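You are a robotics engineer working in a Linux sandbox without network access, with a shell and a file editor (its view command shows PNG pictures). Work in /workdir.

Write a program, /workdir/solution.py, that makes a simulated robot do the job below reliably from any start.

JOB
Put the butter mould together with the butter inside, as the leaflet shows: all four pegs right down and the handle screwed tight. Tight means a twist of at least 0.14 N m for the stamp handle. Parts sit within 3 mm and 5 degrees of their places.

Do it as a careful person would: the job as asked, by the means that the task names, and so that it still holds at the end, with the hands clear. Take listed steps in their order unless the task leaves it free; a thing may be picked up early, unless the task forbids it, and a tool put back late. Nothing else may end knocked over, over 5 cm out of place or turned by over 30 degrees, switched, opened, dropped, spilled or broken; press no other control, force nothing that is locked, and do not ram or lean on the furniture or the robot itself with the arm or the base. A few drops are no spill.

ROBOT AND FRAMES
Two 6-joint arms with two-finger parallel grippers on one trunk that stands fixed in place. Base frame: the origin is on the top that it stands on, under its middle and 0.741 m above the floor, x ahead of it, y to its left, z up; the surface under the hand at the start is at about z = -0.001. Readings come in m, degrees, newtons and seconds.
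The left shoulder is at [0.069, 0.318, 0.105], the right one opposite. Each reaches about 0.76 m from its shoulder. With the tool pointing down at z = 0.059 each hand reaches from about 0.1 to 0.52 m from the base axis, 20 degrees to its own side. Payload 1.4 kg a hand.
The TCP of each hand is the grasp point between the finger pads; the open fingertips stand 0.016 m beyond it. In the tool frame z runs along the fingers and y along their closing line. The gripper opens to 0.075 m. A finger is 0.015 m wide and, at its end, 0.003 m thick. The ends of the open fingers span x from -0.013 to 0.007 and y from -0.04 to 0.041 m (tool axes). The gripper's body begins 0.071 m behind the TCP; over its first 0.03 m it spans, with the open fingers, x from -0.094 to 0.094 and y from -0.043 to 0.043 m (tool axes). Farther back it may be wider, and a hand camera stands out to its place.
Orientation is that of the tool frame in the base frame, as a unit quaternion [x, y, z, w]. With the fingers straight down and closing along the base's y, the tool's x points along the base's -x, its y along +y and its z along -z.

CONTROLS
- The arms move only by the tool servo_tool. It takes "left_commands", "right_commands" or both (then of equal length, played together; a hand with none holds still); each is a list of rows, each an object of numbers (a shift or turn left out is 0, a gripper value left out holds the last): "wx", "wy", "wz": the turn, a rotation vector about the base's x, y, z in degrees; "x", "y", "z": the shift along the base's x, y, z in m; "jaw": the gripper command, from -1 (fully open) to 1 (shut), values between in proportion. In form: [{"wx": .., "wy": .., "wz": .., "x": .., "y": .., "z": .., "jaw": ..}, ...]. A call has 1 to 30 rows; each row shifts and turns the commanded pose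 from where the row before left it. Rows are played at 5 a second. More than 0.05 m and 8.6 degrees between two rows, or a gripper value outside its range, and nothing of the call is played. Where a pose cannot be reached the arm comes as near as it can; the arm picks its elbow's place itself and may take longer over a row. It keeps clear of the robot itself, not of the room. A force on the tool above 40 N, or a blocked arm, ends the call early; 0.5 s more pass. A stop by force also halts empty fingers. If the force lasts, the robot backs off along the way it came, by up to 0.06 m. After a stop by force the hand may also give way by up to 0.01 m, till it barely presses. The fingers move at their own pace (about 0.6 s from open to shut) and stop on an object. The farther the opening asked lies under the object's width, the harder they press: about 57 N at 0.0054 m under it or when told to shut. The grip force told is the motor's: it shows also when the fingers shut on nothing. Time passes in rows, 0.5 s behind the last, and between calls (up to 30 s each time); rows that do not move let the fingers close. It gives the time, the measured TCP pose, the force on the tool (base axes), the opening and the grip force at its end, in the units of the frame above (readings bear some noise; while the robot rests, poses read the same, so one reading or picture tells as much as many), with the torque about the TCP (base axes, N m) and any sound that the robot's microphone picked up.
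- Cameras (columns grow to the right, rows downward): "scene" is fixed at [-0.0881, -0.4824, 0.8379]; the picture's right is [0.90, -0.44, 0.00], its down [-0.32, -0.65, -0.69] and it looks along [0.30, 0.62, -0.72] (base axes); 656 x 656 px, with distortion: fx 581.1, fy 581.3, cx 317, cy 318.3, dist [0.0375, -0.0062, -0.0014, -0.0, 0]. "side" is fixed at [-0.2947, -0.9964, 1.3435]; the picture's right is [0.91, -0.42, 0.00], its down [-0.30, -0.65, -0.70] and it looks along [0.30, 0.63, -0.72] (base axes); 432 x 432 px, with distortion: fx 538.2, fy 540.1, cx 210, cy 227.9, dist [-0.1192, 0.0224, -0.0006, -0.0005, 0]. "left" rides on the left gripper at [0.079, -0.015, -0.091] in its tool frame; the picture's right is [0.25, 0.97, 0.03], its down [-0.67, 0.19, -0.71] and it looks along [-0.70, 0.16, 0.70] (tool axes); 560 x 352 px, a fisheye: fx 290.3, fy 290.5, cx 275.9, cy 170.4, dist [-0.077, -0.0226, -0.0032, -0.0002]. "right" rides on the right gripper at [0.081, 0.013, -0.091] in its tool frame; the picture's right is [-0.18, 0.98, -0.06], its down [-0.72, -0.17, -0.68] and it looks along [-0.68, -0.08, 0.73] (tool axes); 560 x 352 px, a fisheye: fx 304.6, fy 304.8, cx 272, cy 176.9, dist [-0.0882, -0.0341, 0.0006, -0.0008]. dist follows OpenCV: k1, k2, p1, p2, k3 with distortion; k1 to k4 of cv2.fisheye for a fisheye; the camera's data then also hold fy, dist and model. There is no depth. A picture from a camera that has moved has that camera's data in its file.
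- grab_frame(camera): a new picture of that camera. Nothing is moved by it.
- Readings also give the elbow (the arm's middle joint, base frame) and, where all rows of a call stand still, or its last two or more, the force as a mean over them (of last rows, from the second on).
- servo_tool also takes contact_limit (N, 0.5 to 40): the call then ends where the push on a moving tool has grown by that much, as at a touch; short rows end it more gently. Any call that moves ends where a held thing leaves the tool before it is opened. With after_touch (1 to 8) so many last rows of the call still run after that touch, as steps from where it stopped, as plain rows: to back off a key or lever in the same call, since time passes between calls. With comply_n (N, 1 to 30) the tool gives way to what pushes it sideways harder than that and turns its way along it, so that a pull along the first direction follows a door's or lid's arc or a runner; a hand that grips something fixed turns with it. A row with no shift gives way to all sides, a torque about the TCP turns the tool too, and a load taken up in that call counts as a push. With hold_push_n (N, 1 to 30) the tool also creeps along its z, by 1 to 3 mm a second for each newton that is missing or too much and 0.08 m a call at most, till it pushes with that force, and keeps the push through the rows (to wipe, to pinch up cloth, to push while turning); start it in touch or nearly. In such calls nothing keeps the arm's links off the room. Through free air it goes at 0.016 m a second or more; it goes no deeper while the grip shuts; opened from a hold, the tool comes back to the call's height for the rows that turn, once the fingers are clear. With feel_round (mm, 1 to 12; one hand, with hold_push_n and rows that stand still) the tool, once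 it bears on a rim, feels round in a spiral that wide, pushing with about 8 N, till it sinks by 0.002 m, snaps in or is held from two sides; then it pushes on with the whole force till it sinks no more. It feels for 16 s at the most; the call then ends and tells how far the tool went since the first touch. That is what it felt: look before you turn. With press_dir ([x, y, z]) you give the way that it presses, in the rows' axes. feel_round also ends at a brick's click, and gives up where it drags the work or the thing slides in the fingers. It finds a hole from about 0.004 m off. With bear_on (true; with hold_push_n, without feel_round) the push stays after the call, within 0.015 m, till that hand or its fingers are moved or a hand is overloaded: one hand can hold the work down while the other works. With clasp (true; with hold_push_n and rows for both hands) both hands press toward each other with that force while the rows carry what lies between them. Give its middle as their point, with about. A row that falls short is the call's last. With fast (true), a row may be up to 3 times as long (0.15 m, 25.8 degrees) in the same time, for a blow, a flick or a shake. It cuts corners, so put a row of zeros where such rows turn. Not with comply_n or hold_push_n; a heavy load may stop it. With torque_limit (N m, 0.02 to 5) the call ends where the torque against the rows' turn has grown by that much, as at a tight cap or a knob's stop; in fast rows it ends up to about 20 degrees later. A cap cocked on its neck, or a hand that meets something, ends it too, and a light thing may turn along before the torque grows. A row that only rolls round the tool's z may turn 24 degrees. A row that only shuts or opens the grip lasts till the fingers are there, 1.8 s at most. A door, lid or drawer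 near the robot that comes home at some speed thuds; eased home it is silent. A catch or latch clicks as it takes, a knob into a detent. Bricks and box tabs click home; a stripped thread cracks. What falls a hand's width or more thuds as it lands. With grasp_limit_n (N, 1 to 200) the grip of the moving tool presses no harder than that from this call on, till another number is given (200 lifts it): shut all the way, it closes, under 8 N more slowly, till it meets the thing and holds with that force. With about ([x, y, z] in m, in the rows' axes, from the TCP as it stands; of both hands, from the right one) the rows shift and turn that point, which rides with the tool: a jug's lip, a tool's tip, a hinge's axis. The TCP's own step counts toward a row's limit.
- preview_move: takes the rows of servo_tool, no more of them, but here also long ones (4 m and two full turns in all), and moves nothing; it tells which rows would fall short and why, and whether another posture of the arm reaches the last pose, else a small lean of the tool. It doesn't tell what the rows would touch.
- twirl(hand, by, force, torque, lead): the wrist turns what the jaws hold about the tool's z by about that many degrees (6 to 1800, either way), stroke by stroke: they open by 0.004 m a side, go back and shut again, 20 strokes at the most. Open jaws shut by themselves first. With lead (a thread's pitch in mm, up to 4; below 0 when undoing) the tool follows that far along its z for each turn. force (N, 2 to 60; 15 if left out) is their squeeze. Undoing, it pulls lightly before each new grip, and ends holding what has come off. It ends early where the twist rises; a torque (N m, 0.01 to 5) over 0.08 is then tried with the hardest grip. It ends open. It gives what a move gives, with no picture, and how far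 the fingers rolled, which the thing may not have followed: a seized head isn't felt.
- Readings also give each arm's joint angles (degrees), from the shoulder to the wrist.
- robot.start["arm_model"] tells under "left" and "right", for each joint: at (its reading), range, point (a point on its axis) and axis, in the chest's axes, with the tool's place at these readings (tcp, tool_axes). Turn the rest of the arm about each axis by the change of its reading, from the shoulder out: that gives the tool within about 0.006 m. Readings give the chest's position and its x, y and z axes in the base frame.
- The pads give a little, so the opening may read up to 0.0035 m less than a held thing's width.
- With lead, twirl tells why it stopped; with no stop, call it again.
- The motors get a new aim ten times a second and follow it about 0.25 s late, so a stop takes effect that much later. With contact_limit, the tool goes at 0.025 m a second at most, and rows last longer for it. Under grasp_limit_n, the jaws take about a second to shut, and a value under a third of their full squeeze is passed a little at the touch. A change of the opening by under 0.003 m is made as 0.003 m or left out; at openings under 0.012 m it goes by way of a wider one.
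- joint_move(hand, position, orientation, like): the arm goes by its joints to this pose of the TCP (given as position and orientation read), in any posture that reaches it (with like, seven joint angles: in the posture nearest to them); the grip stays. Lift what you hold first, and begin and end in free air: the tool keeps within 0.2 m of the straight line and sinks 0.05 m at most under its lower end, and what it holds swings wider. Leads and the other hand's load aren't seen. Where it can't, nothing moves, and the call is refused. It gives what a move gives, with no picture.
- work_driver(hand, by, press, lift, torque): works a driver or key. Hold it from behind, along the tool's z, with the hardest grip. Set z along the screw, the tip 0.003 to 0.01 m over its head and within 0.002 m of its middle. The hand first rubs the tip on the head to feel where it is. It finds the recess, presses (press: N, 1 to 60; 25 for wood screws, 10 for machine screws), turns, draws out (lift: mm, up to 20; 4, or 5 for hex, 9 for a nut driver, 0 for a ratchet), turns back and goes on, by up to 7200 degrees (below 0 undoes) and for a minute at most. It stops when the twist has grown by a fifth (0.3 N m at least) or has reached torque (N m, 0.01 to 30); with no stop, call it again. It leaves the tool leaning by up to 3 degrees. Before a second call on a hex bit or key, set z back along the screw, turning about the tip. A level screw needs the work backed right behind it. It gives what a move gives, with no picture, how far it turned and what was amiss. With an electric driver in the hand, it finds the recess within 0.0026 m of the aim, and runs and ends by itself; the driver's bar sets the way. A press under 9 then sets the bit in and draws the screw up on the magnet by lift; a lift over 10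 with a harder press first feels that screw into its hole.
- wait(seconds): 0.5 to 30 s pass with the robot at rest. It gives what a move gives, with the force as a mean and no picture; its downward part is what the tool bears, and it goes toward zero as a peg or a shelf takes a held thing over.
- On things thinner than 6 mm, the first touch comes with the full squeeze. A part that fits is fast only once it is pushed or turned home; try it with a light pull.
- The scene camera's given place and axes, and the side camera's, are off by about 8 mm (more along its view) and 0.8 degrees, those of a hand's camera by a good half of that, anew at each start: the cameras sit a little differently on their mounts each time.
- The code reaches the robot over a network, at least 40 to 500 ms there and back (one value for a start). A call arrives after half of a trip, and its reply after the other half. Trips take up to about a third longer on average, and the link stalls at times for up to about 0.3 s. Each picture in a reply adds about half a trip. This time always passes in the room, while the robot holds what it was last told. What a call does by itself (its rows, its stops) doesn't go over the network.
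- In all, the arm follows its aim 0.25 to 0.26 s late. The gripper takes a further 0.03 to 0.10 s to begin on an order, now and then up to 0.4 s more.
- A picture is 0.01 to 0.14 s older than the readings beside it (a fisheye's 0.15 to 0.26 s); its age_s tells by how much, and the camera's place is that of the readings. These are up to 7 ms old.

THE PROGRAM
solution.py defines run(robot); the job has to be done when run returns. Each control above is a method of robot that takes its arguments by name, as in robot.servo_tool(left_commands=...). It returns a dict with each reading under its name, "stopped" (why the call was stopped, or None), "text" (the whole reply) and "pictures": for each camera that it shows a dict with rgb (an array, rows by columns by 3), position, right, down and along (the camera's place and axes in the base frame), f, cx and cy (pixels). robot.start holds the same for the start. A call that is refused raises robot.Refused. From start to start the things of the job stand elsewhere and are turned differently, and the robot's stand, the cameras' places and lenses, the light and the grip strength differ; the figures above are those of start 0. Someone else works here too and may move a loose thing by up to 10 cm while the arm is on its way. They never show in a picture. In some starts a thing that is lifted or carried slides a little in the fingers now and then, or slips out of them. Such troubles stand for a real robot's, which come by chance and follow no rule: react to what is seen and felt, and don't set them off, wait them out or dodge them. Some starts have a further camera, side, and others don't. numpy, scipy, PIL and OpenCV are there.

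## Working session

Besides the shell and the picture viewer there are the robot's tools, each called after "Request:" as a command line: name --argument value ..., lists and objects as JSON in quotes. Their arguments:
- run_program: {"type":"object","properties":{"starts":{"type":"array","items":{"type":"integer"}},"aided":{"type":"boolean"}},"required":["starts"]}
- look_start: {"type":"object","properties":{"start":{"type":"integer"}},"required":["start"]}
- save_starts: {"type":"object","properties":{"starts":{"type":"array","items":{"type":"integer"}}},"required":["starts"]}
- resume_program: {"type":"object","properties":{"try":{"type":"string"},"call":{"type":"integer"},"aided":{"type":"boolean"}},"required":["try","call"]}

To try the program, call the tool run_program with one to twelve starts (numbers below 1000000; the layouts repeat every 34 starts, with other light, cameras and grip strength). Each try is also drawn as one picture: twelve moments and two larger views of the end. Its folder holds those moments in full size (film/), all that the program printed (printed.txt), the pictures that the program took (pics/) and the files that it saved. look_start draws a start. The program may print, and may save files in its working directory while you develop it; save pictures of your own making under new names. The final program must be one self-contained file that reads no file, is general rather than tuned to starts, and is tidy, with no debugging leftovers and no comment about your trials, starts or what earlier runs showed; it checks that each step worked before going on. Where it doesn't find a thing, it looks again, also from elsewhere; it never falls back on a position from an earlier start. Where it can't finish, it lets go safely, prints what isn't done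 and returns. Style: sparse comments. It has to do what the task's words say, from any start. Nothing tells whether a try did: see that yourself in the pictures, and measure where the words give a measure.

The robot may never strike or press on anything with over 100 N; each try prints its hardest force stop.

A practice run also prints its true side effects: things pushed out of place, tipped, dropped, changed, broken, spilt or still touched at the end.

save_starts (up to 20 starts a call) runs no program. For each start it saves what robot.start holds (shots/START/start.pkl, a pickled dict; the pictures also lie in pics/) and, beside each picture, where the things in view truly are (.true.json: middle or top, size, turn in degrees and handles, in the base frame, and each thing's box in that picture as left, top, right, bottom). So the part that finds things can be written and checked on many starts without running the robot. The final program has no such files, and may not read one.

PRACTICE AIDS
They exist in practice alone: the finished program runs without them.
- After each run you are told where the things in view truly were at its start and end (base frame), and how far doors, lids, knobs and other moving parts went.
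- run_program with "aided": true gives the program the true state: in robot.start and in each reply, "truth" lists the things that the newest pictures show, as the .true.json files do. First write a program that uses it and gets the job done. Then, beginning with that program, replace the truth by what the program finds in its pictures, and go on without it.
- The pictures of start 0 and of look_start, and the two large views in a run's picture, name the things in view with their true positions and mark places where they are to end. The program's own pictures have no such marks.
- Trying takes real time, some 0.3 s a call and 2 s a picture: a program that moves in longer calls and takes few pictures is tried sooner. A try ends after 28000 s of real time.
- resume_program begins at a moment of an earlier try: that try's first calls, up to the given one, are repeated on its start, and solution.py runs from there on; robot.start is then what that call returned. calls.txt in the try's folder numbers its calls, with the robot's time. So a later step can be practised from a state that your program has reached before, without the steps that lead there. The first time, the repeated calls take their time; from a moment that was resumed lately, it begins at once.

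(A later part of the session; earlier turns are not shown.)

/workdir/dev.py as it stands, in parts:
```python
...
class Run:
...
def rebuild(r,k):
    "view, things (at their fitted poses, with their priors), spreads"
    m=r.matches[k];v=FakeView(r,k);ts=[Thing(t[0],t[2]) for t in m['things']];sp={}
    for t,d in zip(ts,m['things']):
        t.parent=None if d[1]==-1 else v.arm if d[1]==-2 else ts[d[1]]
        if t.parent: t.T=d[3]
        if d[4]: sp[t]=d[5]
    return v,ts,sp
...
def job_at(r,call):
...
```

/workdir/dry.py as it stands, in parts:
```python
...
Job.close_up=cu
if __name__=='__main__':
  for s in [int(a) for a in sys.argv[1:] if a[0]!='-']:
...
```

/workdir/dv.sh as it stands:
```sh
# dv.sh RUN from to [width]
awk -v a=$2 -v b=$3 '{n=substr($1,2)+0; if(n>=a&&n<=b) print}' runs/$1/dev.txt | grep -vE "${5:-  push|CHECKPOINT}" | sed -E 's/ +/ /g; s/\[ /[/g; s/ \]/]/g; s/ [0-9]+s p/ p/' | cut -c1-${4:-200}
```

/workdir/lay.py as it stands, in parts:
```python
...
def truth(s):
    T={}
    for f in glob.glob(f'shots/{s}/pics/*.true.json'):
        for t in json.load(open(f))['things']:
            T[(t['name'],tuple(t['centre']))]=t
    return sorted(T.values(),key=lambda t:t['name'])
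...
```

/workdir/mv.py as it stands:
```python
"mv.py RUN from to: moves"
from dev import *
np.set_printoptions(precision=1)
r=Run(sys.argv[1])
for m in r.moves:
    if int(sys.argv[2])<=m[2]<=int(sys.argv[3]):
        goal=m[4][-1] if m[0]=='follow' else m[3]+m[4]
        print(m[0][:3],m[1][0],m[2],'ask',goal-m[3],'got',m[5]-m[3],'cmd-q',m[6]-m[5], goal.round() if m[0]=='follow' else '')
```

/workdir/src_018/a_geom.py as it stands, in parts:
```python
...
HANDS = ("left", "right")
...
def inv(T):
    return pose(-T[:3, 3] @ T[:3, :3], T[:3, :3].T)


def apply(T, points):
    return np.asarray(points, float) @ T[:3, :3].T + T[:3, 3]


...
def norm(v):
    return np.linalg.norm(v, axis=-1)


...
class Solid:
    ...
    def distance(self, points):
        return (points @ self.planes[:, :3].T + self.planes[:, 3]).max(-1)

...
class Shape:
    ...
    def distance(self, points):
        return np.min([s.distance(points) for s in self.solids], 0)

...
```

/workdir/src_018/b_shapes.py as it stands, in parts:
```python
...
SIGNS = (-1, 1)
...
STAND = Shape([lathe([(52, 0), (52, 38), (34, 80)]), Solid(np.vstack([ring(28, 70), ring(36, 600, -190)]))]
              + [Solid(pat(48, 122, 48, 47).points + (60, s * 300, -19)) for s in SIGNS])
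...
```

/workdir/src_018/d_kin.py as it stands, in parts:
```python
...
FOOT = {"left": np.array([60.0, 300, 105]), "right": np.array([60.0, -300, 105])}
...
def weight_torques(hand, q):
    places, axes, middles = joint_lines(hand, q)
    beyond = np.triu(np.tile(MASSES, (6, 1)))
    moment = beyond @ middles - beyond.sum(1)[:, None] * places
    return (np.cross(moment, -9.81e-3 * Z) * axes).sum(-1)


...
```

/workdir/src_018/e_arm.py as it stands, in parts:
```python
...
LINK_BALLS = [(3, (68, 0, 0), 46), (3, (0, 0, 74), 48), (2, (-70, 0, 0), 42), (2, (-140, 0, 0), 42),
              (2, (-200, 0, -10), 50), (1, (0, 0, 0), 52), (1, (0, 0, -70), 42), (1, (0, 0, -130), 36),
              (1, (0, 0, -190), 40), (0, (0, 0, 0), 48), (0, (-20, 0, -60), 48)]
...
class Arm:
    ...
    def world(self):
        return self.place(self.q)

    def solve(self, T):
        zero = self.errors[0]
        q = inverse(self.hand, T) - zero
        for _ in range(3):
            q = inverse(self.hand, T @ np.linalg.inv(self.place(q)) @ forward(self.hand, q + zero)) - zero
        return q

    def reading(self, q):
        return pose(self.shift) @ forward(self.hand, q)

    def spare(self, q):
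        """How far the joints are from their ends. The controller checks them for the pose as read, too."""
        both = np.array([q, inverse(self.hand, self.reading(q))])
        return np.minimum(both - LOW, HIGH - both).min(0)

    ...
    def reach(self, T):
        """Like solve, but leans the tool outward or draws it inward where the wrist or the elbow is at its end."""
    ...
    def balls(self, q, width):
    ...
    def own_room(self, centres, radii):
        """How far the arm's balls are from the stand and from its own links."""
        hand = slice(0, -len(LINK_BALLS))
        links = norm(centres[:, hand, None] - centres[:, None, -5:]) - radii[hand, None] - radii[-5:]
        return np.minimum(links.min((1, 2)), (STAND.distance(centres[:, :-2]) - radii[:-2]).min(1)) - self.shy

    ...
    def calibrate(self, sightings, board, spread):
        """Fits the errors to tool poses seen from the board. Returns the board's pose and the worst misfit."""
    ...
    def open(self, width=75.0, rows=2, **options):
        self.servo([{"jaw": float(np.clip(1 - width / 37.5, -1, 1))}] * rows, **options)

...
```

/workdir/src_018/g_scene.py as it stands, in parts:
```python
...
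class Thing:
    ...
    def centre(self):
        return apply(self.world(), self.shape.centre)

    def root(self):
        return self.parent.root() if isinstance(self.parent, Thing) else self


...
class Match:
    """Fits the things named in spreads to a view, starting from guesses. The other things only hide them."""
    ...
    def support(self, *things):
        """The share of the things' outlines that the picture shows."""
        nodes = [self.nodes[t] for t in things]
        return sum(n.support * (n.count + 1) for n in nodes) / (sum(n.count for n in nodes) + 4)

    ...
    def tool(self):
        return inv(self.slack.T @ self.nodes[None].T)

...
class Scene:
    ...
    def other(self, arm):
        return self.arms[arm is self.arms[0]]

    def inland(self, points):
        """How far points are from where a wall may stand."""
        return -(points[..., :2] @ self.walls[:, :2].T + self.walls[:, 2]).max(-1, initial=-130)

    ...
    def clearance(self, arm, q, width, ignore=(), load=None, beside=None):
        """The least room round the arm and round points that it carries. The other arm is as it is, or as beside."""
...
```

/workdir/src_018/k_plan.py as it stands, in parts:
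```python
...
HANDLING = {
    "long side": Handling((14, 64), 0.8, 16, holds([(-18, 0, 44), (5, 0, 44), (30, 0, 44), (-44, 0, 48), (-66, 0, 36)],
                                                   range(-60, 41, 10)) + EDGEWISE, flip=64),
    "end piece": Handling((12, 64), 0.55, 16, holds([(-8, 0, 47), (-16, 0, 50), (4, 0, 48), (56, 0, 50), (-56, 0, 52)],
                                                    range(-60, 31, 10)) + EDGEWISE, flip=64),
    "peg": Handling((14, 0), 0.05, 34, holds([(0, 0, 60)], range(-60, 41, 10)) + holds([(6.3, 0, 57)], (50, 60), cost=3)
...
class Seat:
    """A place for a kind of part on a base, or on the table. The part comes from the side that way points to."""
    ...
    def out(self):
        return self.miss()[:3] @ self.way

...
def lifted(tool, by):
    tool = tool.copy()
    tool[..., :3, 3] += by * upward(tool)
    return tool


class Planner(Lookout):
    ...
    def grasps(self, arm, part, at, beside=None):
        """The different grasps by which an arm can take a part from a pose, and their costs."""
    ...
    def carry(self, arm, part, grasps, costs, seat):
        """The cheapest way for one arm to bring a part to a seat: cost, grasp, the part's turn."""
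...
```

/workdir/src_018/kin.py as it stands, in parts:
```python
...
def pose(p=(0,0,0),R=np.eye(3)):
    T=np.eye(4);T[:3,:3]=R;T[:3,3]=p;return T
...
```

View /workdir/pics/m.png

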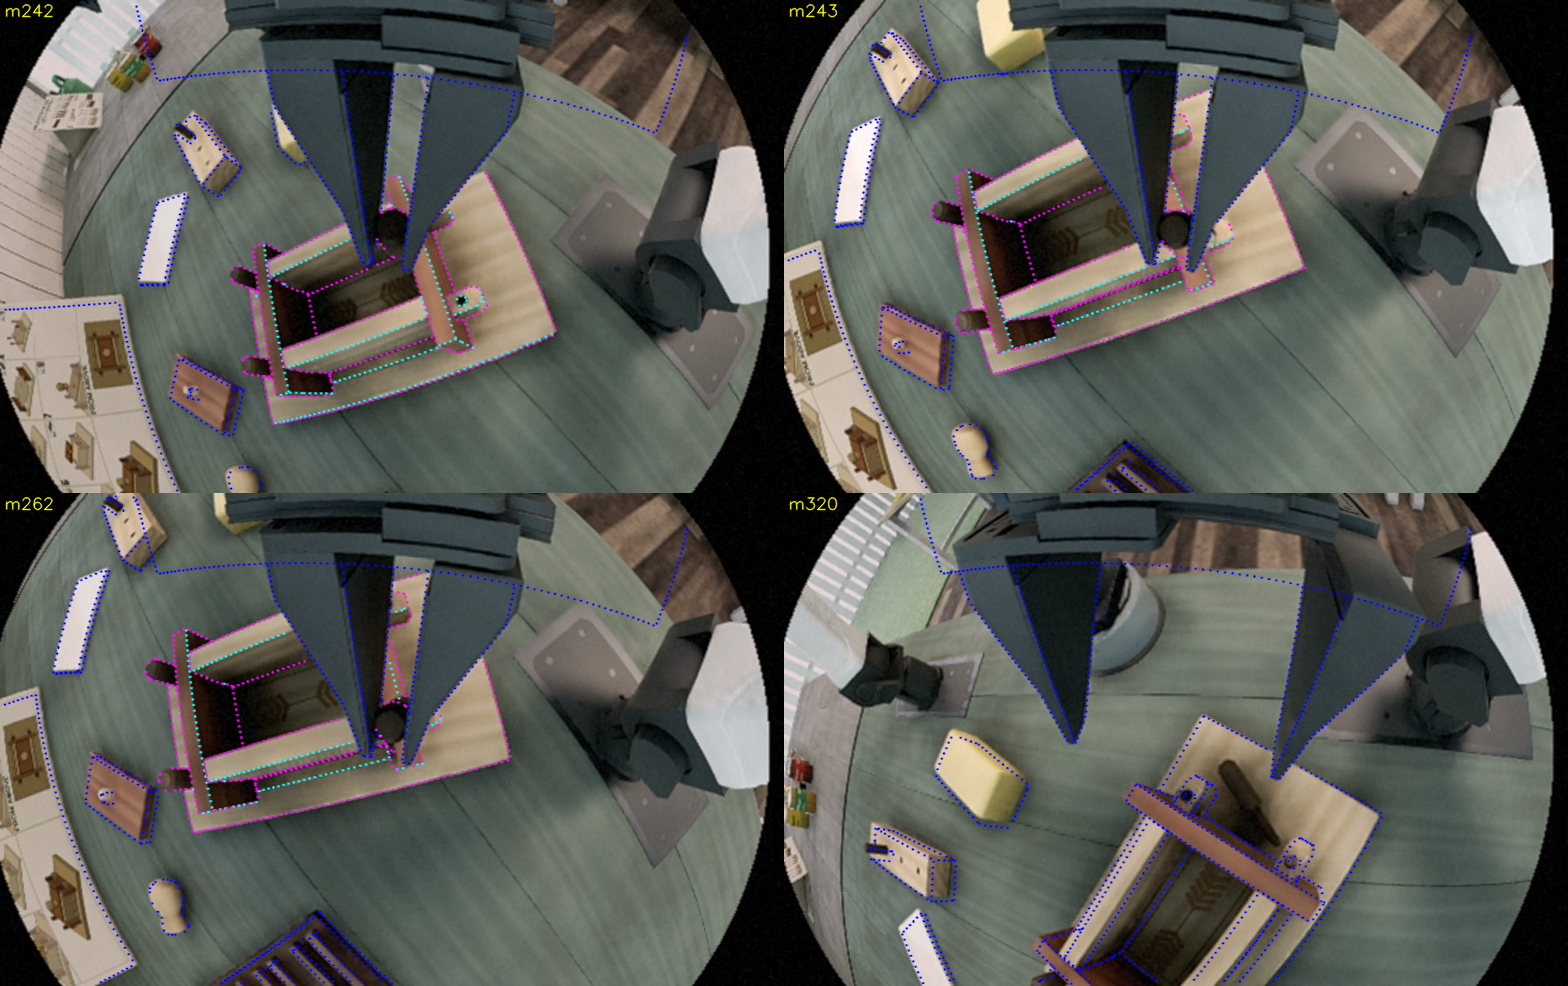

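```bash
cd /workdir && cat > why.py <<'E'
"why.py RUN CALL kind: why grasps fail"
from dev import *
np.set_printoptions(precision=0)
r=Run(sys.argv[1]);job=job_at(r,int(sys.argv[2]));S=r.states[max(c for c in r.states if c<=int(sys.argv[2]))];job.walls=S['walls']
print('walls',(job.walls*(100,100,1)).round())
for part in [t for t in job.things if t.kind==sys.argv[3] and t.root() is not job.board]:
    how=HANDLING[part.kind];print(part.centre(),part.world()[:3,2]*100)
    for arm in job.arms:
        tools=part.world()@how.grasps;ok=(abs(tools[:,2,1])<.35)&(tools[:,2,2]<-.3);tools=tools[ok];q=arm.solve(tools);sp=arm.spare(q);a=sp.min(1)>-3
        print(' ',arm.hand,'usable',ok.sum(),'reach',a.sum(),'shy',arm.shy)
        if not a.any(): continue
        q,tools,sp,c=q[a],tools[a],sp[a],how.costs[ok][a];w=how.size[0]+8
        room=job.clearance(arm,q,w,[part],beside=job.other(arm).parking);up=job.clearance(arm,arm.reach(lifted(tools,60)),w,[part],beside=job.other(arm).parking)
        C,R=arm.balls(q,w);own=arm.own_room(C,R);wall=(job.inland(C[:,:-2])-R[:-2]).min(1);d=job.distance(C[:,:-2],[part])-R[:-2]
        for k in np.argsort(-room)[:5]: print('    room %.0f up %.0f own %.0f wall %.0f ball %d cost %.0f'%(room[k],up[k],own[k],wall[k],d[k].argmin(),c[k]),q[k],sp[k].min().round())
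E
python3 why.py 018_start24 354 peg; python3 why.py 018_start17 131 'long side'; python3 why.py 018_start26 336 peg;  sh dv.sh 018_start26 325 356 200; python3 mv.py 018_start26 336 350
```

```text
walls [[ 100.   -1. -852.]
 [ 100.    0. -856.]]
[ 290. -277.   40.] [  0.   1. 100.]
  left usable 192 reach 19 shy 5.0
    room 19 up 50 own 26 wall 78 ball 13 cost 9 [-76.  50. -25. -72.  39.  27.] 41.0
    room 19 up 75 own 39 wall 78 ball 13 cost 11 [-63.  49. -28. -65. -19. -19.] 35.0
    room 19 up 59 own 26 wall 78 ball 13 cost 11 [-74.  58. -46. -49.  33.  32.] 17.0
    room 19 up 67 own 28 wall 78 ball 13 cost 10 [-68.  59. -51. -45.   6.   6.] 7.0
    room 16 up 57 own 31 wall 78 ball 36 cost 9 [-57.  62. -48. -50. -50. -45.] 9.0
  right usable 192 reach 106 shy 5.0
    room 23 up 78 own 54 wall 78 ball 1 cost 2 [ -18.  -16.   48.  -36.   20. -101.] 15.0
    room 23 up 78 own 60 wall 78 ball 14 cost 2 [ 21.  14.  20. -17. -11.  39.] 13.0
    room 23 up 78 own 57 wall 78 ball 14 cost 2 [-17.  -1.  36. -28.  20. -70.] 23.0
    room 23 up 78 own 57 wall 78 ball 1 cost 2 [ 28.   4.  31. -25. -16.  62.] 21.0
    room 23 up 78 own 55 wall 78 ball 1 cost 6 [-31. -10.  54. -42.  41. -86.] 29.0
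[158. 155.  28.] [-76. -65.  -1.]
  left usable 19 reach 14 shy 5.0
    room -3 up 17 own 37 wall 78 ball 18 cost 126 [-54. -20.  52. -31. -19. -87.] 26.0
    room -5 up 16 own 41 wall 78 ball 20 cost 117 [-73. -15.  51. -32.   1. -68.] 28.0
    room -6 up 17 own 15 wall 78 ball 17 cost 13 [-88.   2.  45. -28.  18. -50.] 24.0
    room -11 up 16 own 37 wall 78 ball 8 cost 124 [-47. -19.  53. -31.   1.  86.] 27.0
    room -12 up 16 own 35 wall 78 ball 24 cost 137 [ -35.  -12.   52.  -24.  -38. -111.] 4.0
  right usable 19 reach 6 shy 5.0
    room -4 up 20 own 20 wall 78 ball 3 cost 15 [ 85.  26.   4. -53. -19. -39.] 50.0
    room -5 up 20 own 6 wall 78 ball 5 cost 11 [ 87.  22.  14. -67. -27. -38.] 53.0
    room -11 up 15 own 28 wall 78 ball 8 cost 124 [ 76.  54. -44. -10.   1. -35.] 7.0
    room -12 up 11 own -5 wall 78 ball 36 cost 4 [ 94.  18.  34. -99. -43. -33.] 43.0
    room -12 up 15 own -6 wall 78 ball 5 cost 6 [ 91.  19.  25. -82. -35. -37.] 49.0
walls [[  92.  -40. -890.]
 [ 100.   -0. -892.]
 [  38.  -93. -712.]
 [  26.  -96. -707.]]
[651. 190.  42.] [ -0.   0. 100.]
  left usable 110 reach 16 shy 5.0
    room 22 up 36 own 43 wall 78 ball 20 cost 5 [-16.  62. -64. -27.  19.  35.] 5.0
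    room 22 up 36 own 50 wall 78 ball 13 cost 9 [-18.  52. -43. -38.  20.  37.] 26.0
    room 21 up 46 own 53 wall 78 ball 20 cost 6 [-19.  47. -33. -51.  27.  34.] 36.0
    room 18 up 34 own 44 wall 78 ball 7 cost 5 [-15.  62. -59. -41.  25.  31.] 10.0
    room 18 up 40 own 50 wall 78 ball 7 cost 4 [-17.  54. -43. -48.  26.  32.] 26.0
  right usable 110 reach 0 shy 5.0
[673. 143.  42.] [ -0.   0. 100.]
  left usable 110 reach 10 shy 5.0
    room 20 up 37 own 46 wall 78 ball 36 cost 11 [-24.  57. -48. -43.  29.  40.] 21.0
    room 17 up 39 own 45 wall 78 ball 20 cost 6 [-22.  58. -47. -56.  35.  33.] 22.0
    room 17 up 33 own 38 wall 78 ball 20 cost 7 [-21.  67. -64. -49.  34.  31.] 5.0
    room 17 up 46 own 49 wall 78 ball 36 cost 9 [-25.  52. -37. -59.  36.  35.] 32.0
    room 9 up 46 own 52 wall 78 ball 36 cost 11 [-27.  46. -20. -79.  43.  30.] 42.0
  right usable 110 reach 1 shy 5.0
    room -26 up 28 own 39 wall 78 ball 36 cost 16 [ 38.  60. -41. -77. -11.  -8.] 20.0
walls [[ 100.    0. -892.]]
[ 151. -284.   40.] [  2.   1. 100.]
  left usable 192 reach 23 shy 5.0
    room 16 up 23 own 33 wall 78 ball 36 cost 11 [-74.  47. -28. -69. -37. -32.] 41.0
    room 13 up 24 own 32 wall 78 ball 36 cost 14 [-74.  46. -26. -70. -37. -32.] 43.0
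    room 3 up 24 own 32 wall 78 ball 36 cost 12 [-72.  42. -11. -90. -44. -27.] 42.0
    room 3 up 11 own 26 wall 78 ball 13 cost 10 [-76.  57. -51. -46. -30. -35.] 18.0
    room 2 up 23 own 33 wall 78 ball 36 cost 9 [-72.  42. -13. -89. -43. -27.] 43.0
  right usable 192 reach 92 shy 5.0
    room 22 up 26 own 15 wall 78 ball 14 cost 6 [-15.   8.  39.  -8.  11. -14.] 4.0
    room 22 up 24 own 12 wall 78 ball 14 cost 4 [-14.  -2.  41. -11.   9. -16.] 7.0
    room 21 up 22 own 11 wall 78 ball 14 cost 2 [-11. -12.  44. -13.   7. -20.] 9.0
    room 19 up 30 own 10 wall 78 ball 14 cost 6 [-34.   2.  45. -10.  17. -23.] 7.0
    room 18 up 32 own 15 wall 78 ball 18 cost 11 [-17.  20.  35.  -5.  11. -11.] 2.0
[ 423. -291.   91.] [-48.  -2.  88.]
  left usable 81 reach 0 shy 5.0
  right usable 81 reach 24 shy 5.0
    room 76 up 78 own 54 wall 78 ball 13 cost 2 [  2. -16.  41. -72. -10. -30.] 41.0
    room 75 up 78 own 56 wall 78 ball 13 cost 0 [ -1.  -9.  31. -60.  -3. -29.] 51.0
    room 75 up 78 own 57 wall 78 ball 13 cost 0 [ -4.  -2.  21. -48.   3. -27.] 44.0
    room 75 up 78 own 59 wall 78 ball 13 cost 1 [ -6.   6.  10. -36.   8. -24.] 33.0
    room 73 up 73 own 62 wall 78 ball 45 cost 2 [ -8.  15.  -2. -24.  12. -21.] 21.0
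[330 p85 m231] settled [1. -0.4 34.5 -0.2 -0.4 2.7] 
[332 p86 m232] look 0.86 slack [-0.2 0.1 -0. 0. -0. -0.] | board 0.86/155 c0.58 [-0.1 -0.1 -0. 0. -0. 0.] | peg 0.76/13 c0.88 [0.3 0.1 -0. 0.2 -0.2 -0.]
[332 p86 m232] pecked [0.5 0.7 25.7 0.9 0.1 2.7] [0.2 0.3 0.] [-3.4, -3.4, 0.1] true [76.2 -36.4 93.] t1 err [1.1 -0.1 -0.7]
[336 p86 m232] pushed [0.1 0.5 0.9 0. -0.3 -0.3]
[341 p87 m233] look 0.87 slack [0.1 0. -0.1 0.1 0.1 0.1] | board 0.93/164 c0.66 [0.7 0.2 0. 0. -0. 0.2] | peg 0.76/21 c0.77 [0.1 -0.5 0.2 0.2 0. -0.]
[341 p87 m233] RESULT peg True 0.76/21 c0.77 [0.1 0.2 0.2 0.2 0. -0.] true [75.3 -36.2 68.] t0 err [0.7 -0.2 -0.2]
[341 p87 m233] PLAN peg right tilt -10 cost 9.7 direct
[342 p87 m233] SAYS servo_tool ["right hand out of reach, approached as far as the arm can: row 16 (row 16: the arm would meet the robot's body; short by 0.025 m and 2.0 degrees)"] None
[344 p87 m233] SAYS servo_tool ["right hand out of reach, approached as far as the arm can: row 3 (row 3: the arm would meet the robot's body; short by 0.011 m and 1.0 degrees)"] None
[345 p87 m233] TROUBLE the arm is stopped on its way
[345 p87 m233] PLAN peg left tilt 50 cost 13.4 direct
[348 p87 m233] SAYS servo_tool ['left hand out of reach, approached as far as the arm can: row 11 (row 11: the arm would meet the other arm; short by 0.004 m and 0.0 degrees)'] None
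[350 p87 m233] SAYS servo_tool ['left hand out of reach, approached as far as the arm can: row 3 (row 3: the arm would meet the other arm; short by 0.016 m and 2.0 degrees)'] None
[351 p87 m233] TROUBLE the arm is stopped on its way
[351 p87 m233] PLAN peg left tilt 50 cost 13.4 direct
[352 p87 m233] SAYS servo_tool ['left hand out of reach, approached as far as the arm can: row 3 (row 3: the arm would meet the other arm; short by 0.019 m and 3.0 degrees)'] None
[354 p87 m233] SAYS servo_tool ['left hand out of reach, approached as far as the arm can: row 3 (row 3: the arm would meet the other arm; short by 0.018 m and 2.0 degrees)'] None
[355 p87 m233] TROUBLE the arm is stopped on its way
[355 p87 m233] Traceback (most recent call last):
fol r 336 ask [ 0.1 -1.1  3.5 -3.1 -0.4 -1.1] got [ 0.1 -1.7  3.8 -3.2 -0.2 -1.3] cmd-q [ 0.6 -1.2  0.8 -0.8 -1.3 -0.4] [ 44.  45. -31. -17.  31. -97.]
ste r 337 ask [0. 0. 0. 0. 0. 0.] got [ 0.   0.   0.1 -0.   0.   0.1] cmd-q [ 0.2 -0.1 -0.1  0.  -0.  -0.1] 
fol r 339 ask [ -0.    1.1 -11.6  10.6   0.    0.1] got [  0.    1.1 -12.   11.   -0.    0. ] cmd-q [-0.   1.1 -0.5  0.4  0.   0. ] [ 44.  45. -42.  -7.  31. -97.]
fol r 343 ask [-51.5 -70.4  80.7   0.9 -27.3  72.4] got [-48.5 -66.   75.3   1.7 -25.7  68.5] cmd-q [-0.2 -0.1  0.   0.  -0.  -0.5] [ -8. -25.  38.  -5.   4. -24.]
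fol r 345 ask [-3.  -4.4  5.5 -0.7 -1.7  4. ] got [-0.1 -0.6  0.6 -0.   0.1  0.6] cmd-q [-0.3 -0.1  0.  -0.1 -0.1 -0.1] [ -8. -25.  38.  -5.   4. -24.]
fol r 346 ask [-60.2   7.2 -47.1  -3.7  -5.8  27.6] got [-60.1   7.3 -46.9  -3.7  -6.1  27.6] cmd-q [-0.6  1.  -1.  -0.8 -0.7  0.7] [-65. -14. -14.  -8.   0.   0.]
fol l 349 ask [-139.5   60.9  -25.9  -48.2  -38.2  -31.5] got [-136.6   59.1  -25.4  -46.5  -37.6  -30.9] cmd-q [-0.2  0.1  0.2  0.2  0.1 -0.1] [-74.  47. -41. -56. -37. -32.]
```

```bash
cd /workdir && sh dv.sh 018_start17 0 132 150 | grep -v "tune .* [1-7] sup"; python3 - <<'E'
from dev import *
r=Run('018_start17');job=job_at(r,131);job.walls=r.states[131]['walls']
p=[t for t in job.things if t.kind=='long side'][0]
for s in SIGNS:
    seat=Seat("long side", job.board, pose((0, s * 36.7, 20)))
    for a in job.tuned:
        g=job.grasps(a,p,p.world());print(a.hand,len(g[0]),job.carry(a,p,*g,seat)[0])
E
```

```text
[17 p5 m-1] parking [65. -14. -14. -8. 0. 0.] 4
[31 p9 m-1] parking [-65. -14. -14. -8. 0. 0.] 8
[34 p11 m11] find leaflet True 0.77+0.75 [543.2 -144.8 136.9] None 
[34 p11 m23] find jar False 0.30+0.62 [0. 0. 68.5] None 
[34 p11 m35] find tile True 0.63+0.78 [401.8 -80. 4.5] right 
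[34 p11 m47] find board True 0.77+0.87 [324.4 212.8 18.1] None err [-4.4 -11.8 -3.1]
[36 p12 m50] find board True 0.46+0.91 [317.3 211.3 18.1] left err [2.7 -10.3 -3.1]
[84 p30 m68] tune left 8 sup 0.77 misfit 8.8 [319.8 200.8 -0.] [0.5 0.6 1.1 4. -0.6 2.4]
[121 p44 m82] tune right 8 sup 0.83 misfit 2.7 [313. 202.8 -0.] [0.5 0. 0. -2.9 -0.9 0.5]
[121 p44 m94] find leaflet True 0.80+0.75 [545.3 -147.8 136.9] None 
[121 p44 m106] find tile True 0.79+0.84 [389. -73.3 4.5] left err [2. 11.3 -0.5]
[121 p44 m118] find rack True 0.71+0.84 [651.4 199.3 11.3] left 
[123 p45 m121] find rack True 0.59+0.84 [639.9 213.4 11.2] right err [7.1 -9.4 -0.2]
[123 p45 m133] find peg holder True 0.78+0.95 [198.4 -82.4 18.3] left err [3.6 7.4 -0.3]
[125 p46 m136] find peg holder True 0.83+0.95 [200.7 -76. 18.4] right err [1.3 1. -0.4]
[125 p46 m148] find butter True 0.88+0.90 [112.5 131.9 22.] left err [-5.5 7.1 0.]
[127 p47 m151] find butter True 0.84+0.96 [98.6 137.4 25.1] right err [8.4 1.6 -3.1]
[127 p47 m163] find stamp True 0.83+0.85 [343.4 -84.1 17.1] None err [-13.4 -7.9 6.9]
[129 p48 m166] find stamp True 0.69+0.91 [327.6 -91.8 23.6] right err [2.4 -0.2 0.4]
[129 p48 m178] find handle True 0.75+0.74 [506.6 99.9 16.5] right err [-23.6 -22.9 -0.5]
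[131 p49 m184] find handle True 0.55+0.89 [480.9 81.8 15.8] right err [2.1 -4.8 0.2]
[131 p49 m184] TROUBLE no hand can take the long side
[131 p49 m184] TROUBLE no hand can take the long side
[131 p49 m184] TROUBLE no hand can take the long side
[131 p49 m184] Traceback (most recent call last):
 File "solution.py", line 1989, in run
 job.work()
 ~~~~~~~~^^
 File "solution.py", line 1947, in work
 self.insist(self.fill, seat)
 ~~~~~~~~~~~^^^^^^^^^^^^^^^^^
 File "solution.py", line 1799, in insist
 if step(seat):
 ~~~~^^^^^^
 File "solution.py", line 1779, in fill
 self.fetch(seat)
 ~~~~~~~~~~^^^^^^
 File "solution.py", line 1607, in fetch
 raise Trouble(f"no hand can take the {seat.kind}")
<run_path>.Trouble: no hand can take the long side

right 0 inf
right 0 inf
```

```bash
cd /workdir && sh dv.sh 018_start17 36 122 150 | grep tune; grep -h "tune .* 8 sup" runs/018*/dev.txt runs/016*/dev.txt | awk '{print $11}' | sort -n | tr '\n' ' '; python3 mv.py 018_start17 36 90 | awk '{print $3, $(NF-5),$(NF-4),$(NF-3),$(NF-2),$(NF-1),$NF}' | head -30
```

```text
[38 p13 m51] tune left 1 sup 0.80 misfit 0.1 [319.5 198.7 -0.] [0. 0.6 0.7 4.9 -0.4 0.4]
[40 p14 m52] tune left 2 sup 0.90 misfit 0.1 [320. 201.1 -0.] [-0.1 0.6 0.7 5.2 -0.4 1.6]
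[44 p15 m53] tune left 3 sup 0.78 misfit 2.5 [319.9 200.9 -0.] [-0.3 1.5 0.2 4.9 -0.2 1.8]
[47 p16 m54] tune left 4 sup 0.86 misfit 3.1 [315.8 200.5 -0.] [-0.3 1.3 -0.8 5.2 -0.4 1.8]
[49 p17 m55] tune left 5 sup 0.87 misfit 5.6 [319.2 200.2 -0.] [-0.7 1. -0.3 5.4 -0.8 1.8]
[51 p18 m56] tune left 6 sup 0.88 misfit 7.0 [319.4 199.3 -0.] [0.3 0.9 -0.5 5.4 -1. 1.9]
[53 p19 m57] tune left 2 sup 0.92 misfit 0.7 [317. 200.1 -0.] [-0.1 0.4 0.6 4.8 -1. 1.8]
[56 p20 m58] tune left 3 sup 0.95 misfit 1.4 [319.3 200.4 -0.] [0.3 0.2 0.3 5.4 -0.6 2.1]
[60 p21 m59] tune left 4 sup 0.86 misfit 6.0 [324.2 199.3 -0.] [-0.3 1.9 -4.4 9.1 -0.2 1.5]
[63 p22 m60] tune left 5 sup 0.88 misfit 5.5 [325.3 198.5 -0.] [0.1 1.8 -4.8 9.5 -0.3 1.3]
[65 p23 m61] tune left 6 sup 0.85 misfit 6.1 [323.9 200.2 -0.] [0.1 1.2 -5.1 10.1 -0.3 2.]
[67 p24 m62] tune left 2 sup 0.90 misfit 1.2 [316.7 199. -0.] [-0.1 -0. 0.6 5.4 -0.9 1.5]
[70 p25 m63] tune left 3 sup 0.87 misfit 1.2 [317.2 199.3 -0.] [-0.1 0.4 0.6 5.3 -0.7 1.6]
[72 p26 m64] tune left 4 sup 0.86 misfit 1.7 [318.6 200.3 -0.] [0.4 0.4 0.2 5.4 -0.5 2.4]
[76 p27 m65] tune left 5 sup 0.89 misfit 2.1 [318.7 200. -0.] [0.4 0.3 0.2 5.7 -0.7 2.]
[78 p28 m66] tune left 6 sup 0.88 misfit 2.4 [318.4 200.6 -0.] [0.3 0.4 0.4 5.3 -0.6 2.2]
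[82 p29 m67] tune left 7 sup 0.95 misfit 2.4 [318.6 200.5 -0.] [0.4 0.4 0.6 5.2 -0.7 2.2]
[84 p30 m68] tune left 8 sup 0.77 misfit 8.8 [319.8 200.8 -0.] [0.5 0.6 1.1 4. -0.6 2.4]
[86 p31 m69] tune left 2 sup 0.85 misfit 0.3 [319.4 196.6 -0.] [-0. 1.3 1. 3.2 -0.6 1.4]
[88 p32 m70] tune left 3 sup 0.91 misfit 1.2 [320.5 196.5 -0.] [-0. 1.2 2.9 1.5 -0.2 1.4]
[91 p33 m71] tune left 4 sup 0.91 misfit 3.7 [318.9 198.5 -0.] [0.1 1.5 1.9 2.6 -0.7 2.2]
[93 p34 m72] tune left 5 sup 0.82 misfit 5.7 [318.7 200.2 -0.] [-0.2 1. 2.5 2.6 -0.3 2.2]
[96 p35 m73] tune left 6 sup 0.92 misfit 7.5 [317.3 201. -0.] [-1. 1.1 1.3 3.7 -0.2 2.2]
[98 p36 m74] tune left 2 sup 0.90 misfit 1.6 [316.9 196.4 -0.] [-0.1 0.7 0.3 4.7 -0.1 2.6]
[101 p37 m75] tune right 1 sup 0.83 misfit 0.1 [324.1 197.4 -0.] [0.1 -0.2 -0.2 -1.7 -1.1 0.8]
[103 p38 m76] tune right 2 sup 0.80 misfit 0.1 [325.2 199.4 -0.] [0.1 0.1 0.1 -2.8 -1.5 -0.1]
[106 p39 m77] tune right 3 sup 0.88 misfit 1.1 [318.8 203.9 -0.] [-0.1 0.3 0.3 -3.4 -0.9 0.5]
[109 p40 m78] tune right 4 sup 0.90 misfit 1.1 [317.7 203.6 -0.] [0.1 0.3 0.3 -3.3 -0.9 0.5]
[112 p41 m79] tune right 5 sup 0.86 misfit 2.0 [317.4 202.7 -0.] [0.2 0.2 0.3 -3.3 -0.9 0.6]
[115 p42 m80] tune right 6 sup 0.88 misfit 2.4 [317.2 202.6 -0.] [0.3 0.4 0.3 -3.3 -1. 0.5]
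[118 p43 m81] tune right 7 sup 0.75 misfit 2.7 [313.2 202.9 -0.] [0.5 -0.1 -0. -2.8 -0.9 0.5]
[121 p44 m82] tune right 8 sup 0.83 misfit 2.7 [313. 202.8 -0.] [0.5 0. 0. -2.9 -0.9 0.5]
1.3 1.3 1.4 1.4 1.4 1.5 1.5 1.5 1.6 1.9 2.0 2.1 2.3 2.3 2.3 2.3 2.3 2.3 2.4 2.4 2.5 2.6 2.7 2.7 2.7 2.8 2.8 2.8 2.9 2.9 3.0 3.1 3.1 3.1 3.1 3.2 3.2 3.8 4.0 4.1 4.2 4.5 4.9 5.4 5.5 8.8 37 [-29. -20. 22. -13. 11. -8.]
39 36. -17. 53. -37. -59. 111.]
43 -92. -17. 56. -23. 59. -109.]
46 24. 6. 15. -7. -35. -24.]
48 [-72. 19. 19. -5. 52. 3.]
50 -35. -46. 55. -52. 16. -110.]
52 -38. 19. -8. -5. 18. -103.]
55 3. -23. 23. -18. -23. 107.]
59 [-63. -46. 37. -9. 30. -75.]
62 [-25. -48. 44. -21. 5. 98.]
64 47. -22. 43. -6. -45. 28.]
66 7. -50. 55. -44. -29. 101.]
69 -4. -4. 10. -9. -14. -105.]
71 -71. 8. 25. -12. 45. -110.]
75 [-37. -11. 21. -19. 18. 109.]
77 24. 11. 21. -14. -46. 95.]
81 -37. -11. 19. -7. 9. -111.]
83 [-71. -19. 43. -27. 51. -28.]
85 [-26. 5. -0. -5. 9. 45.]
87 [-20. -33. 38. -28. -3. -98.]
90 0. -8. 19. -11. -11. 21.]
```

```bash
cd /workdir && cat > t40.py <<'E'
from dev import *
import re
np.set_printoptions(precision=1)
def sightings(r,hand):
    txt=open(r.dir+'/dev.txt').read();out=[]
    for k in re.findall(r' m(\d+)\] tune '+hand,txt):
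        k=int(k);m=r.matches[k];v,ts,sp=rebuild(r,k);v.T=m['tool']@inv(m['slack']);M=Match(v,ts,sp,(12,4),(4,3));b=[t for t in ts if t.kind=='board'][0]
        read,way,w,q=r.pics[m['pic']]['arms'][HANDS.index(hand)]
        sc=M.slack.scatter+np.diag([0.4]*3+[0.15]*3)**2
        out.append((read,way,inv(b.T)@M.tool(),np.linalg.inv(np.linalg.cholesky(sc)),q,k,M.support(b)))
    return out,b.T
import scipy.optimize as so
def LS(f,x,**k):
    global RES
    R=so.least_squares(f,x,loss='soft_l1',f_scale=1.5,ftol=1e-3);RES=R.fun;return R
least_squares=LS
if __name__=='__main__':
  r=Run(sys.argv[1]);S,B=sightings(r,sys.argv[2]);job=job_at(r,200);a=job.arms[HANDS.index(sys.argv[2])]
  a.calibrate([s[:4] for s in S],B,25)
  for s,e in zip(S,RES[:6*len(S)].reshape(-1,6)): print(s[5],'%.2f %.1f'%(s[6],norm(e)),s[4].round(),weight_torques(a.hand,s[4])[1:5],s[1])
E
python3 t40.py 018_start17 left
```

```text
Traceback (most recent call last):
  File "/workdir/t40.py", line 20, in <module>
    for s,e in zip(S,RES[:6*len(S)].reshape(-1,6)): print(s[5],'%.2f %.1f'%(s[6],norm(e)),s[4].round(),weight_torques(a.hand,s[4])[1:5],s[1])
                     ^^^
NameError: name 'RES' is not defined. Did you mean: 'REST'?
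```

```bash
cd /workdir && sed -i 's/^least_squares=LS/import dev;dev.least_squares=LS/' t40.py && python3 t40.py 018_start17 left
```

```text
51 0.80 3.7 [-29. -19.  22. -15.  11.  -8.] [ 2.5  5.3  0.2 -0.1] [-1.  1. -1. -1.  1. -1.]
52 0.90 4.2 [ 36. -17.  54. -38. -59. 110.] [2.4 4.8 0.1 0.6] [ 1. -1.  1. -1. -1.  1.]
53 0.77 16.4 [ -92.  -17.   56.  -23.   58. -109.] [ 1.9  4.4 -0.3 -0.6] [-1. -1.  1. -1.  1. -1.]
54 0.87 2.5 [ 25.   6.  16.  -6. -35. -23.] [ 5.5  4.6 -0.6  0.3] [ 1.  1.  1.  1. -1.  1.]
55 0.87 4.3 [-72.  19.  19.  -6.  51.   3.] [ 6.6  3.8 -0.9 -0.4] [-1.  1.  1.  1.  1.  1.]
56 0.89 1.7 [ -35.  -46.   55.  -53.   17. -110.] [ 0.3  6.3  1.1 -0.2] [ 1. -1.  1. -1. -1. -1.]
57 0.92 1.6 [ -38.   20.   -9.   -5.   18. -103.] [ 8.   5.1 -0.1 -0.4] [-1.  1. -1.  1.  1.  1.]
58 0.94 2.2 [  3. -23.  23. -18. -23. 107.] [2.3 5.6 0.5 0.4] [ 1. -1.  1. -1. -1.  1.]
59 0.86 16.9 [-64. -46.  37. -13.  29. -73.] [-0.7  5.3  0.5 -0.4] [-1. -1.  1. -1.  1.  1.]
60 0.88 12.9 [-23. -48.  44. -21.   5.  96.] [-0.6  5.7  0.7  0.1] [ 1. -1.  1. -1.  1.  1.]
61 0.86 3.1 [ 49. -22.  43. -18. -43.  25.] [ 1.8  4.9 -0.2  0.5] [ 1.  1. -1. -1. -1. -1.]
62 0.90 3.3 [  7. -50.  55. -44. -29. 101.] [-0.4  6.1  1.   0.4] [-1. -1.  1. -1.  1.  1.]
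63 0.86 2.2 [  -5.   -4.   10.   -9.  -14. -104.] [ 4.7  5.3  0.1 -0. ] [-1.  1.  1. -1. -1. -1.]
64 0.86 3.3 [ -71.    8.   25.  -12.   44. -110.] [ 5.6  4.5 -0.4 -0.5] [-1.  1.  1. -1.  1. -1.]
65 0.89 3.8 [-37. -10.  20. -19.  18. 109.] [ 4.   5.5  0.3 -0. ] [ 1. -1. -1. -1. -1.  1.]
66 0.88 2.7 [ 24.  11.  21. -14. -46.  95.] [ 6.1  4.5 -0.4  0.6] [ 1.  1.  1.  1. -1. -1.]
67 0.94 1.5 [ -37.  -11.   19.   -7.   10. -111.] [ 3.6  5.2  0.  -0.3] [-1. -1. -1.  1.  1. -1.]
68 0.76 12.2 [-71. -19.  43. -28.  51. -28.] [ 2.3  5.1 -0.1 -0.6] [-1. -1.  1. -1.  1.  1.]
69 0.85 0.7 [-25.   5.  -1.  -5.   9.  45.] [ 5.8  5.  -0.1  0. ] [ 1.  1. -1.  1. -1.  1.]
70 0.90 2.0 [-20. -34.  38. -28.  -2. -98.] [ 1.2  5.8  0.7 -0.1] [ 1. -1.  1. -1. -1. -1.]
71 0.91 3.1 [  1.  -7.  19. -11. -11.  21.] [ 4.   5.  -0.2  0.2] [ 1.  1.  1. -1. -1.  1.]
72 0.82 3.8 [ 16. -37.  46. -29. -28.  22.] [0.5 5.6 0.4 0.3] [ 1. -1.  1. -1. -1.  1.]
73 0.93 1.7 [-51.   5.  15.  -7.  24. -40.] [ 5.5  4.7 -0.5 -0.4] [-1.  1.  1.  1.  1. -1.]
74 0.89 4.7 [-57. -27.  48. -47.  41. -86.] [ 1.9  5.7  0.6 -0.5] [-1. -1.  1. -1.  1. -1.]
```

```bash
cd /workdir && cat e3.py | head -50; cat > t41.py <<'E'
from dev import *
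import re
np.set_printoptions(precision=0)
for name in sys.argv[1:]:
    r=Run(name);txt=open(r.dir+'/dev.txt').read();job=job_at(r,10000)
    for c,h,w in re.findall(r'\[(\d+) .*SAYS servo_tool \[.(\w+) hand out of reach.*would meet the (\w+)',txt):
        m=next(m for m in r.moves if m[2]>=int(c));a=job.arms[HANDS.index(h)];a.shy=0;C,R=a.balls(m[5][None],75);C=C[0];n=len(LINK_BALLS)
        if w=='other':
            o=job.other(a);C2,R2=o.balls(o.parking[None],75);C2=C2[0]
        else: C2,R2=C[-5:],R[-5:]
        d=norm(C[:-n,None]-C2)-R[:-n,None]-R2;i,j=np.unravel_index(d.argmin(),d.shape);st=STAND.distance(C[:-2])-R[:-2]
        T=a.reading(m[5]);F=FOOT[h if w!='other' else job.other(a).hand]
        print(name,c,h,w,m[5].round(),'link %.0f ball %d/%d'%(d.min(),i,j-len(R2)),'stand %.0f ball %d'%(st.min(),st.argmin()),'tcp-foot',T[:3,3]-F,'foot in tool',apply(inv(T),F))
E
python3 t41.py 018_start26 016_start26 016_start1 016_start16 016_start20 | awk '!s[$1 $3 $4 $5 $6 $7]++' | cut -c1-200 | head -30
```

```text
def experiment(robot):
    rng = np.random.default_rng(int(abs(robot.start["left_force"][0] * 977 + robot.start["right_force"][2] * 131 + robot.start["left_position"][0] * 1e4)))
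    job, out = Job(robot), []
    arm = job.arms[0 if robot.start["left_position"][1] > 0.35 else 1]
    arm.follow([TUCKED + arm.q * (1, 0, 0, 0, 0, 1)])
    arm.follow([TUCKED + (-20 * arm.outward, 0, 0, -8, 0, 0)])
    q0 = inverse(arm.hand, arm.command)
    for width in (75, 25):
        arm.open(width, 4)
        for k in range(330):
            while True:
                q = rng.uniform((-125, -65, -30, -70, -50, -112), (0, 45, 80, -5, 50, 112)) * (arm.outward, 1, 1, 1, 1, 1)
                T = forward(arm.hand, q)
                if 30 < T[2, 3] < 330 and T[2, 2] < -0.45 and job.clearance(arm, q[None], width)[0] < (0 if k % 2 else 25) and (k % 3 or norm(T[:2, 3]) < 130):
                    break
            a = q.copy()
            a[:3] = np.clip(q[0], -50, 50), max(q[1], -5), min(q[2], 10)
            Q = np.vstack([q0, (q0 + a) / 2, np.linspace(a, q, 29)])
            P = forward(arm.hand, Q)
            rows = [dict(zip(("x", "y", "z", "wx", "wy", "wz"), np.r_[(B - A)[:3, 3] / 1000, rotvec(B[:3, :3] @ A[:3, :3].T)].tolist())) for A, B in zip(P, P[1:])]
            try:
                text = robot.r.preview_move(**{arm.hand + "_commands": rows})["text"]
            except robot.Refused as e:
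                text = "REFUSED " + str(e)
            out.append((arm.hand, width, Q, text))
    pickle.dump((out, arm.mount), open("prev.pkl", "wb"))
018_start26 342 right robot [ -5. -21.  32.  -4.   6. -28.] link 19 ball 0/-2 stand 57 ball 45 tcp-foot [102.  31.  26.] foot in tool [ 63. -83.  35.]
018_start26 348 left other [-71.  45. -40. -54. -37. -31.] link 42 ball 10/-4 stand 43 ball 45 tcp-foot [85. 20. 59.] foot in tool [ 17. -69.  78.]
016_start26 497 right robot [ 44. -48.  53. -19. -14. -44.] link 3 ball 11/-2 stand 41 ball 45 tcp-foot [ 81.  63. -24.] foot in tool [ 66. -65. -51.]
016_start26 515 right robot [ 46. -46.  53. -20. -14. -46.] link 2 ball 11/-2 stand 42 ball 45 tcp-foot [ 80.  68. -28.] foot in tool [ 65. -70. -53.]
016_start26 533 right robot [ 47. -46.  52. -20. -14. -47.] link 2 ball 11/-2 stand 42 ball 45 tcp-foot [ 80.  71. -26.] foot in tool [ 65. -73. -51.]
016_start26 552 right robot [ 46. -47.  54. -21. -14. -45.] link 2 ball 11/-2 stand 41 ball 45 tcp-foot [ 82.  68. -31.] foot in tool [ 66. -69. -57.]
016_start26 582 right robot [ -3. -22.  36.  -5.   5. -24.] link 10 ball 0/-2 stand 57 ball 45 tcp-foot [99. 25. 19.] foot in tool [ 73. -67.  30.]
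016_start1 304 left robot [-89. -14.  26. -26.  -1.   6.] link 51 ball 36/-3 stand 22 ball 10 tcp-foot [ -21. -221.   23.] foot in tool [216.  48. -32.]
016_start1 305 left robot [-89. -15.  26. -26.  -1.   6.] link 50 ball 36/-3 stand 22 ball 10 tcp-foot [ -21. -221.   23.] foot in tool [216.  46. -34.]
016_start16 947 left robot [-73. -42.  59. -54.   8.  11.] link 9 ball 36/-2 stand 5 ball 36 tcp-foot [  78. -192.  -35.] foot in tool [ 139.   29. -154.]
016_start16 960 left robot [-72. -48.  60. -53.   7.  16.] link 13 ball 36/-2 stand 12 ball 36 tcp-foot [  75. -188.  -27.] foot in tool [ 129.   43. -152.]
016_start16 962 left robot [-72. -47.  60. -53.   7.  15.] link 12 ball 36/-2 stand 11 ball 36 tcp-foot [  77. -188.  -26.] foot in tool [ 131.   40. -153.]
016_start20 395 left robot [-97. -26.  54.  -6.  42. -58.] link -22 ball 10/-2 stand 34 ball 10 tcp-foot [115. -79.  31.] foot in tool [ -83. -108.  -45.]
016_start20 396 left robot [-98.  -4.  54.  -5.  47. -60.] link -16 ball 10/-2 stand 31 ball 30 tcp-foot [120. -95.  22.] foot in tool [-102. -106.  -47.]
016_start20 403 left robot [-88. -27.  55. -10.  35. -46.] link -18 ball 9/-2 stand 15 ball 10 tcp-foot [109. -52.   7.] foot in tool [ -38. -106.  -42.]
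016_start20 405 left robot [-88. -27.  56. -10.  36. -47.] link -19 ball 9/-2 stand 15 ball 10 tcp-foot [109. -52.   6.] foot in tool [ -39. -106.  -43.]
016_start20 412 left robot [-92. -21.  55.  -8.  30. -45.] link -31 ball 9/-2 stand 13 ball 10 tcp-foot [ 93. -48.  -2.] foot in tool [-36. -93. -31.]
```

```bash
cd /workdir && python3 - <<'E'
from dev import *
o=[]
for s in range(34):
    T=truth(s)
    if not T: continue
    for t in T:
        if t['name'] in('peg','butter block','butter stamp','stamp handle','end piece','long side'):
            p=np.array(t['centre'])*1000
            d=min(norm((p-f)[:2]) for f in FOOT.values())
            if d<150 or norm(p[:2])<135: o.append((round(min(d,norm(p[:2]))),s,t['name'],'foot' if d<norm(p[:2]) else 'pole'))
print(sorted(o))
E
cat t37.py | head -40
```

```text
[(86, 26, 'peg', 'foot'), (101, 25, 'peg', 'pole'), (107, 15, 'peg', 'pole'), (107, 26, 'peg', 'foot'), (112, 0, 'butter block', 'pole'), (113, 1, 'peg', 'pole'), (114, 27, 'peg', 'foot'), (119, 18, 'peg', 'pole'), (123, 9, 'peg', 'foot'), (123, 19, 'butter block', 'pole'), (124, 20, 'peg', 'foot'), (126, 22, 'peg', 'foot'), (127, 33, 'peg', 'foot'), (130, 25, 'peg', 'pole'), (131, 9, 'peg', 'foot'), (131, 29, 'peg', 'pole'), (140, 26, 'peg', 'foot'), (141, 3, 'peg', 'foot'), (144, 16, 'end piece', 'foot'), (147, 9, 'end piece', 'foot'), (147, 27, 'peg', 'foot')]
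from dev import *
import re,collections
np.set_printoptions(precision=0)
DATA=[]
for s in (0,5):
    out,m=pickle.load(open(f'runs/017_start{s}/prev.pkl','rb'))
    a=Arm(Fake(shot(s)),out[0][0]);a.errors=0*ERROR_MEAN;a.mount=m
    for h,w,Q,t in out:
        k=re.search(r'\(row (\d+): the arm would meet the (\w+)',t)
        n=int(k[1]) if k else 31
        DATA.append((a,w,Q[2:n+1],bool(k and k[2]=='robot')))
if __name__=='__main__':
  G=collections.defaultdict(list)
  for a,w,Q,hit in DATA:
    if hit and len(Q)>1:
        C,R=a.balls(Q[-2:].mean(0)[None],w);d=POLE.gap(C[0])-R;h=slice(0,-len(LINK_BALLS))
        own=norm(C[0,h,None]-C[0,None,-5:])-R[h,None]-R[-5:];i,j=np.unravel_index(own.argmin(),own.shape)
        if d.min()-20<own.min(): G['pole',int(d.argmin())%13 if d.argmin()<26 else int(d.argmin())].append(d.min())
        else: G['own',int(i%13 if i<26 else i),int(j),w].append(own.min())
  for k in sorted(G):
    if len(G[k])>7: print(k,len(G[k]),np.percentile(G[k],[0,10,50,90,100]))
```

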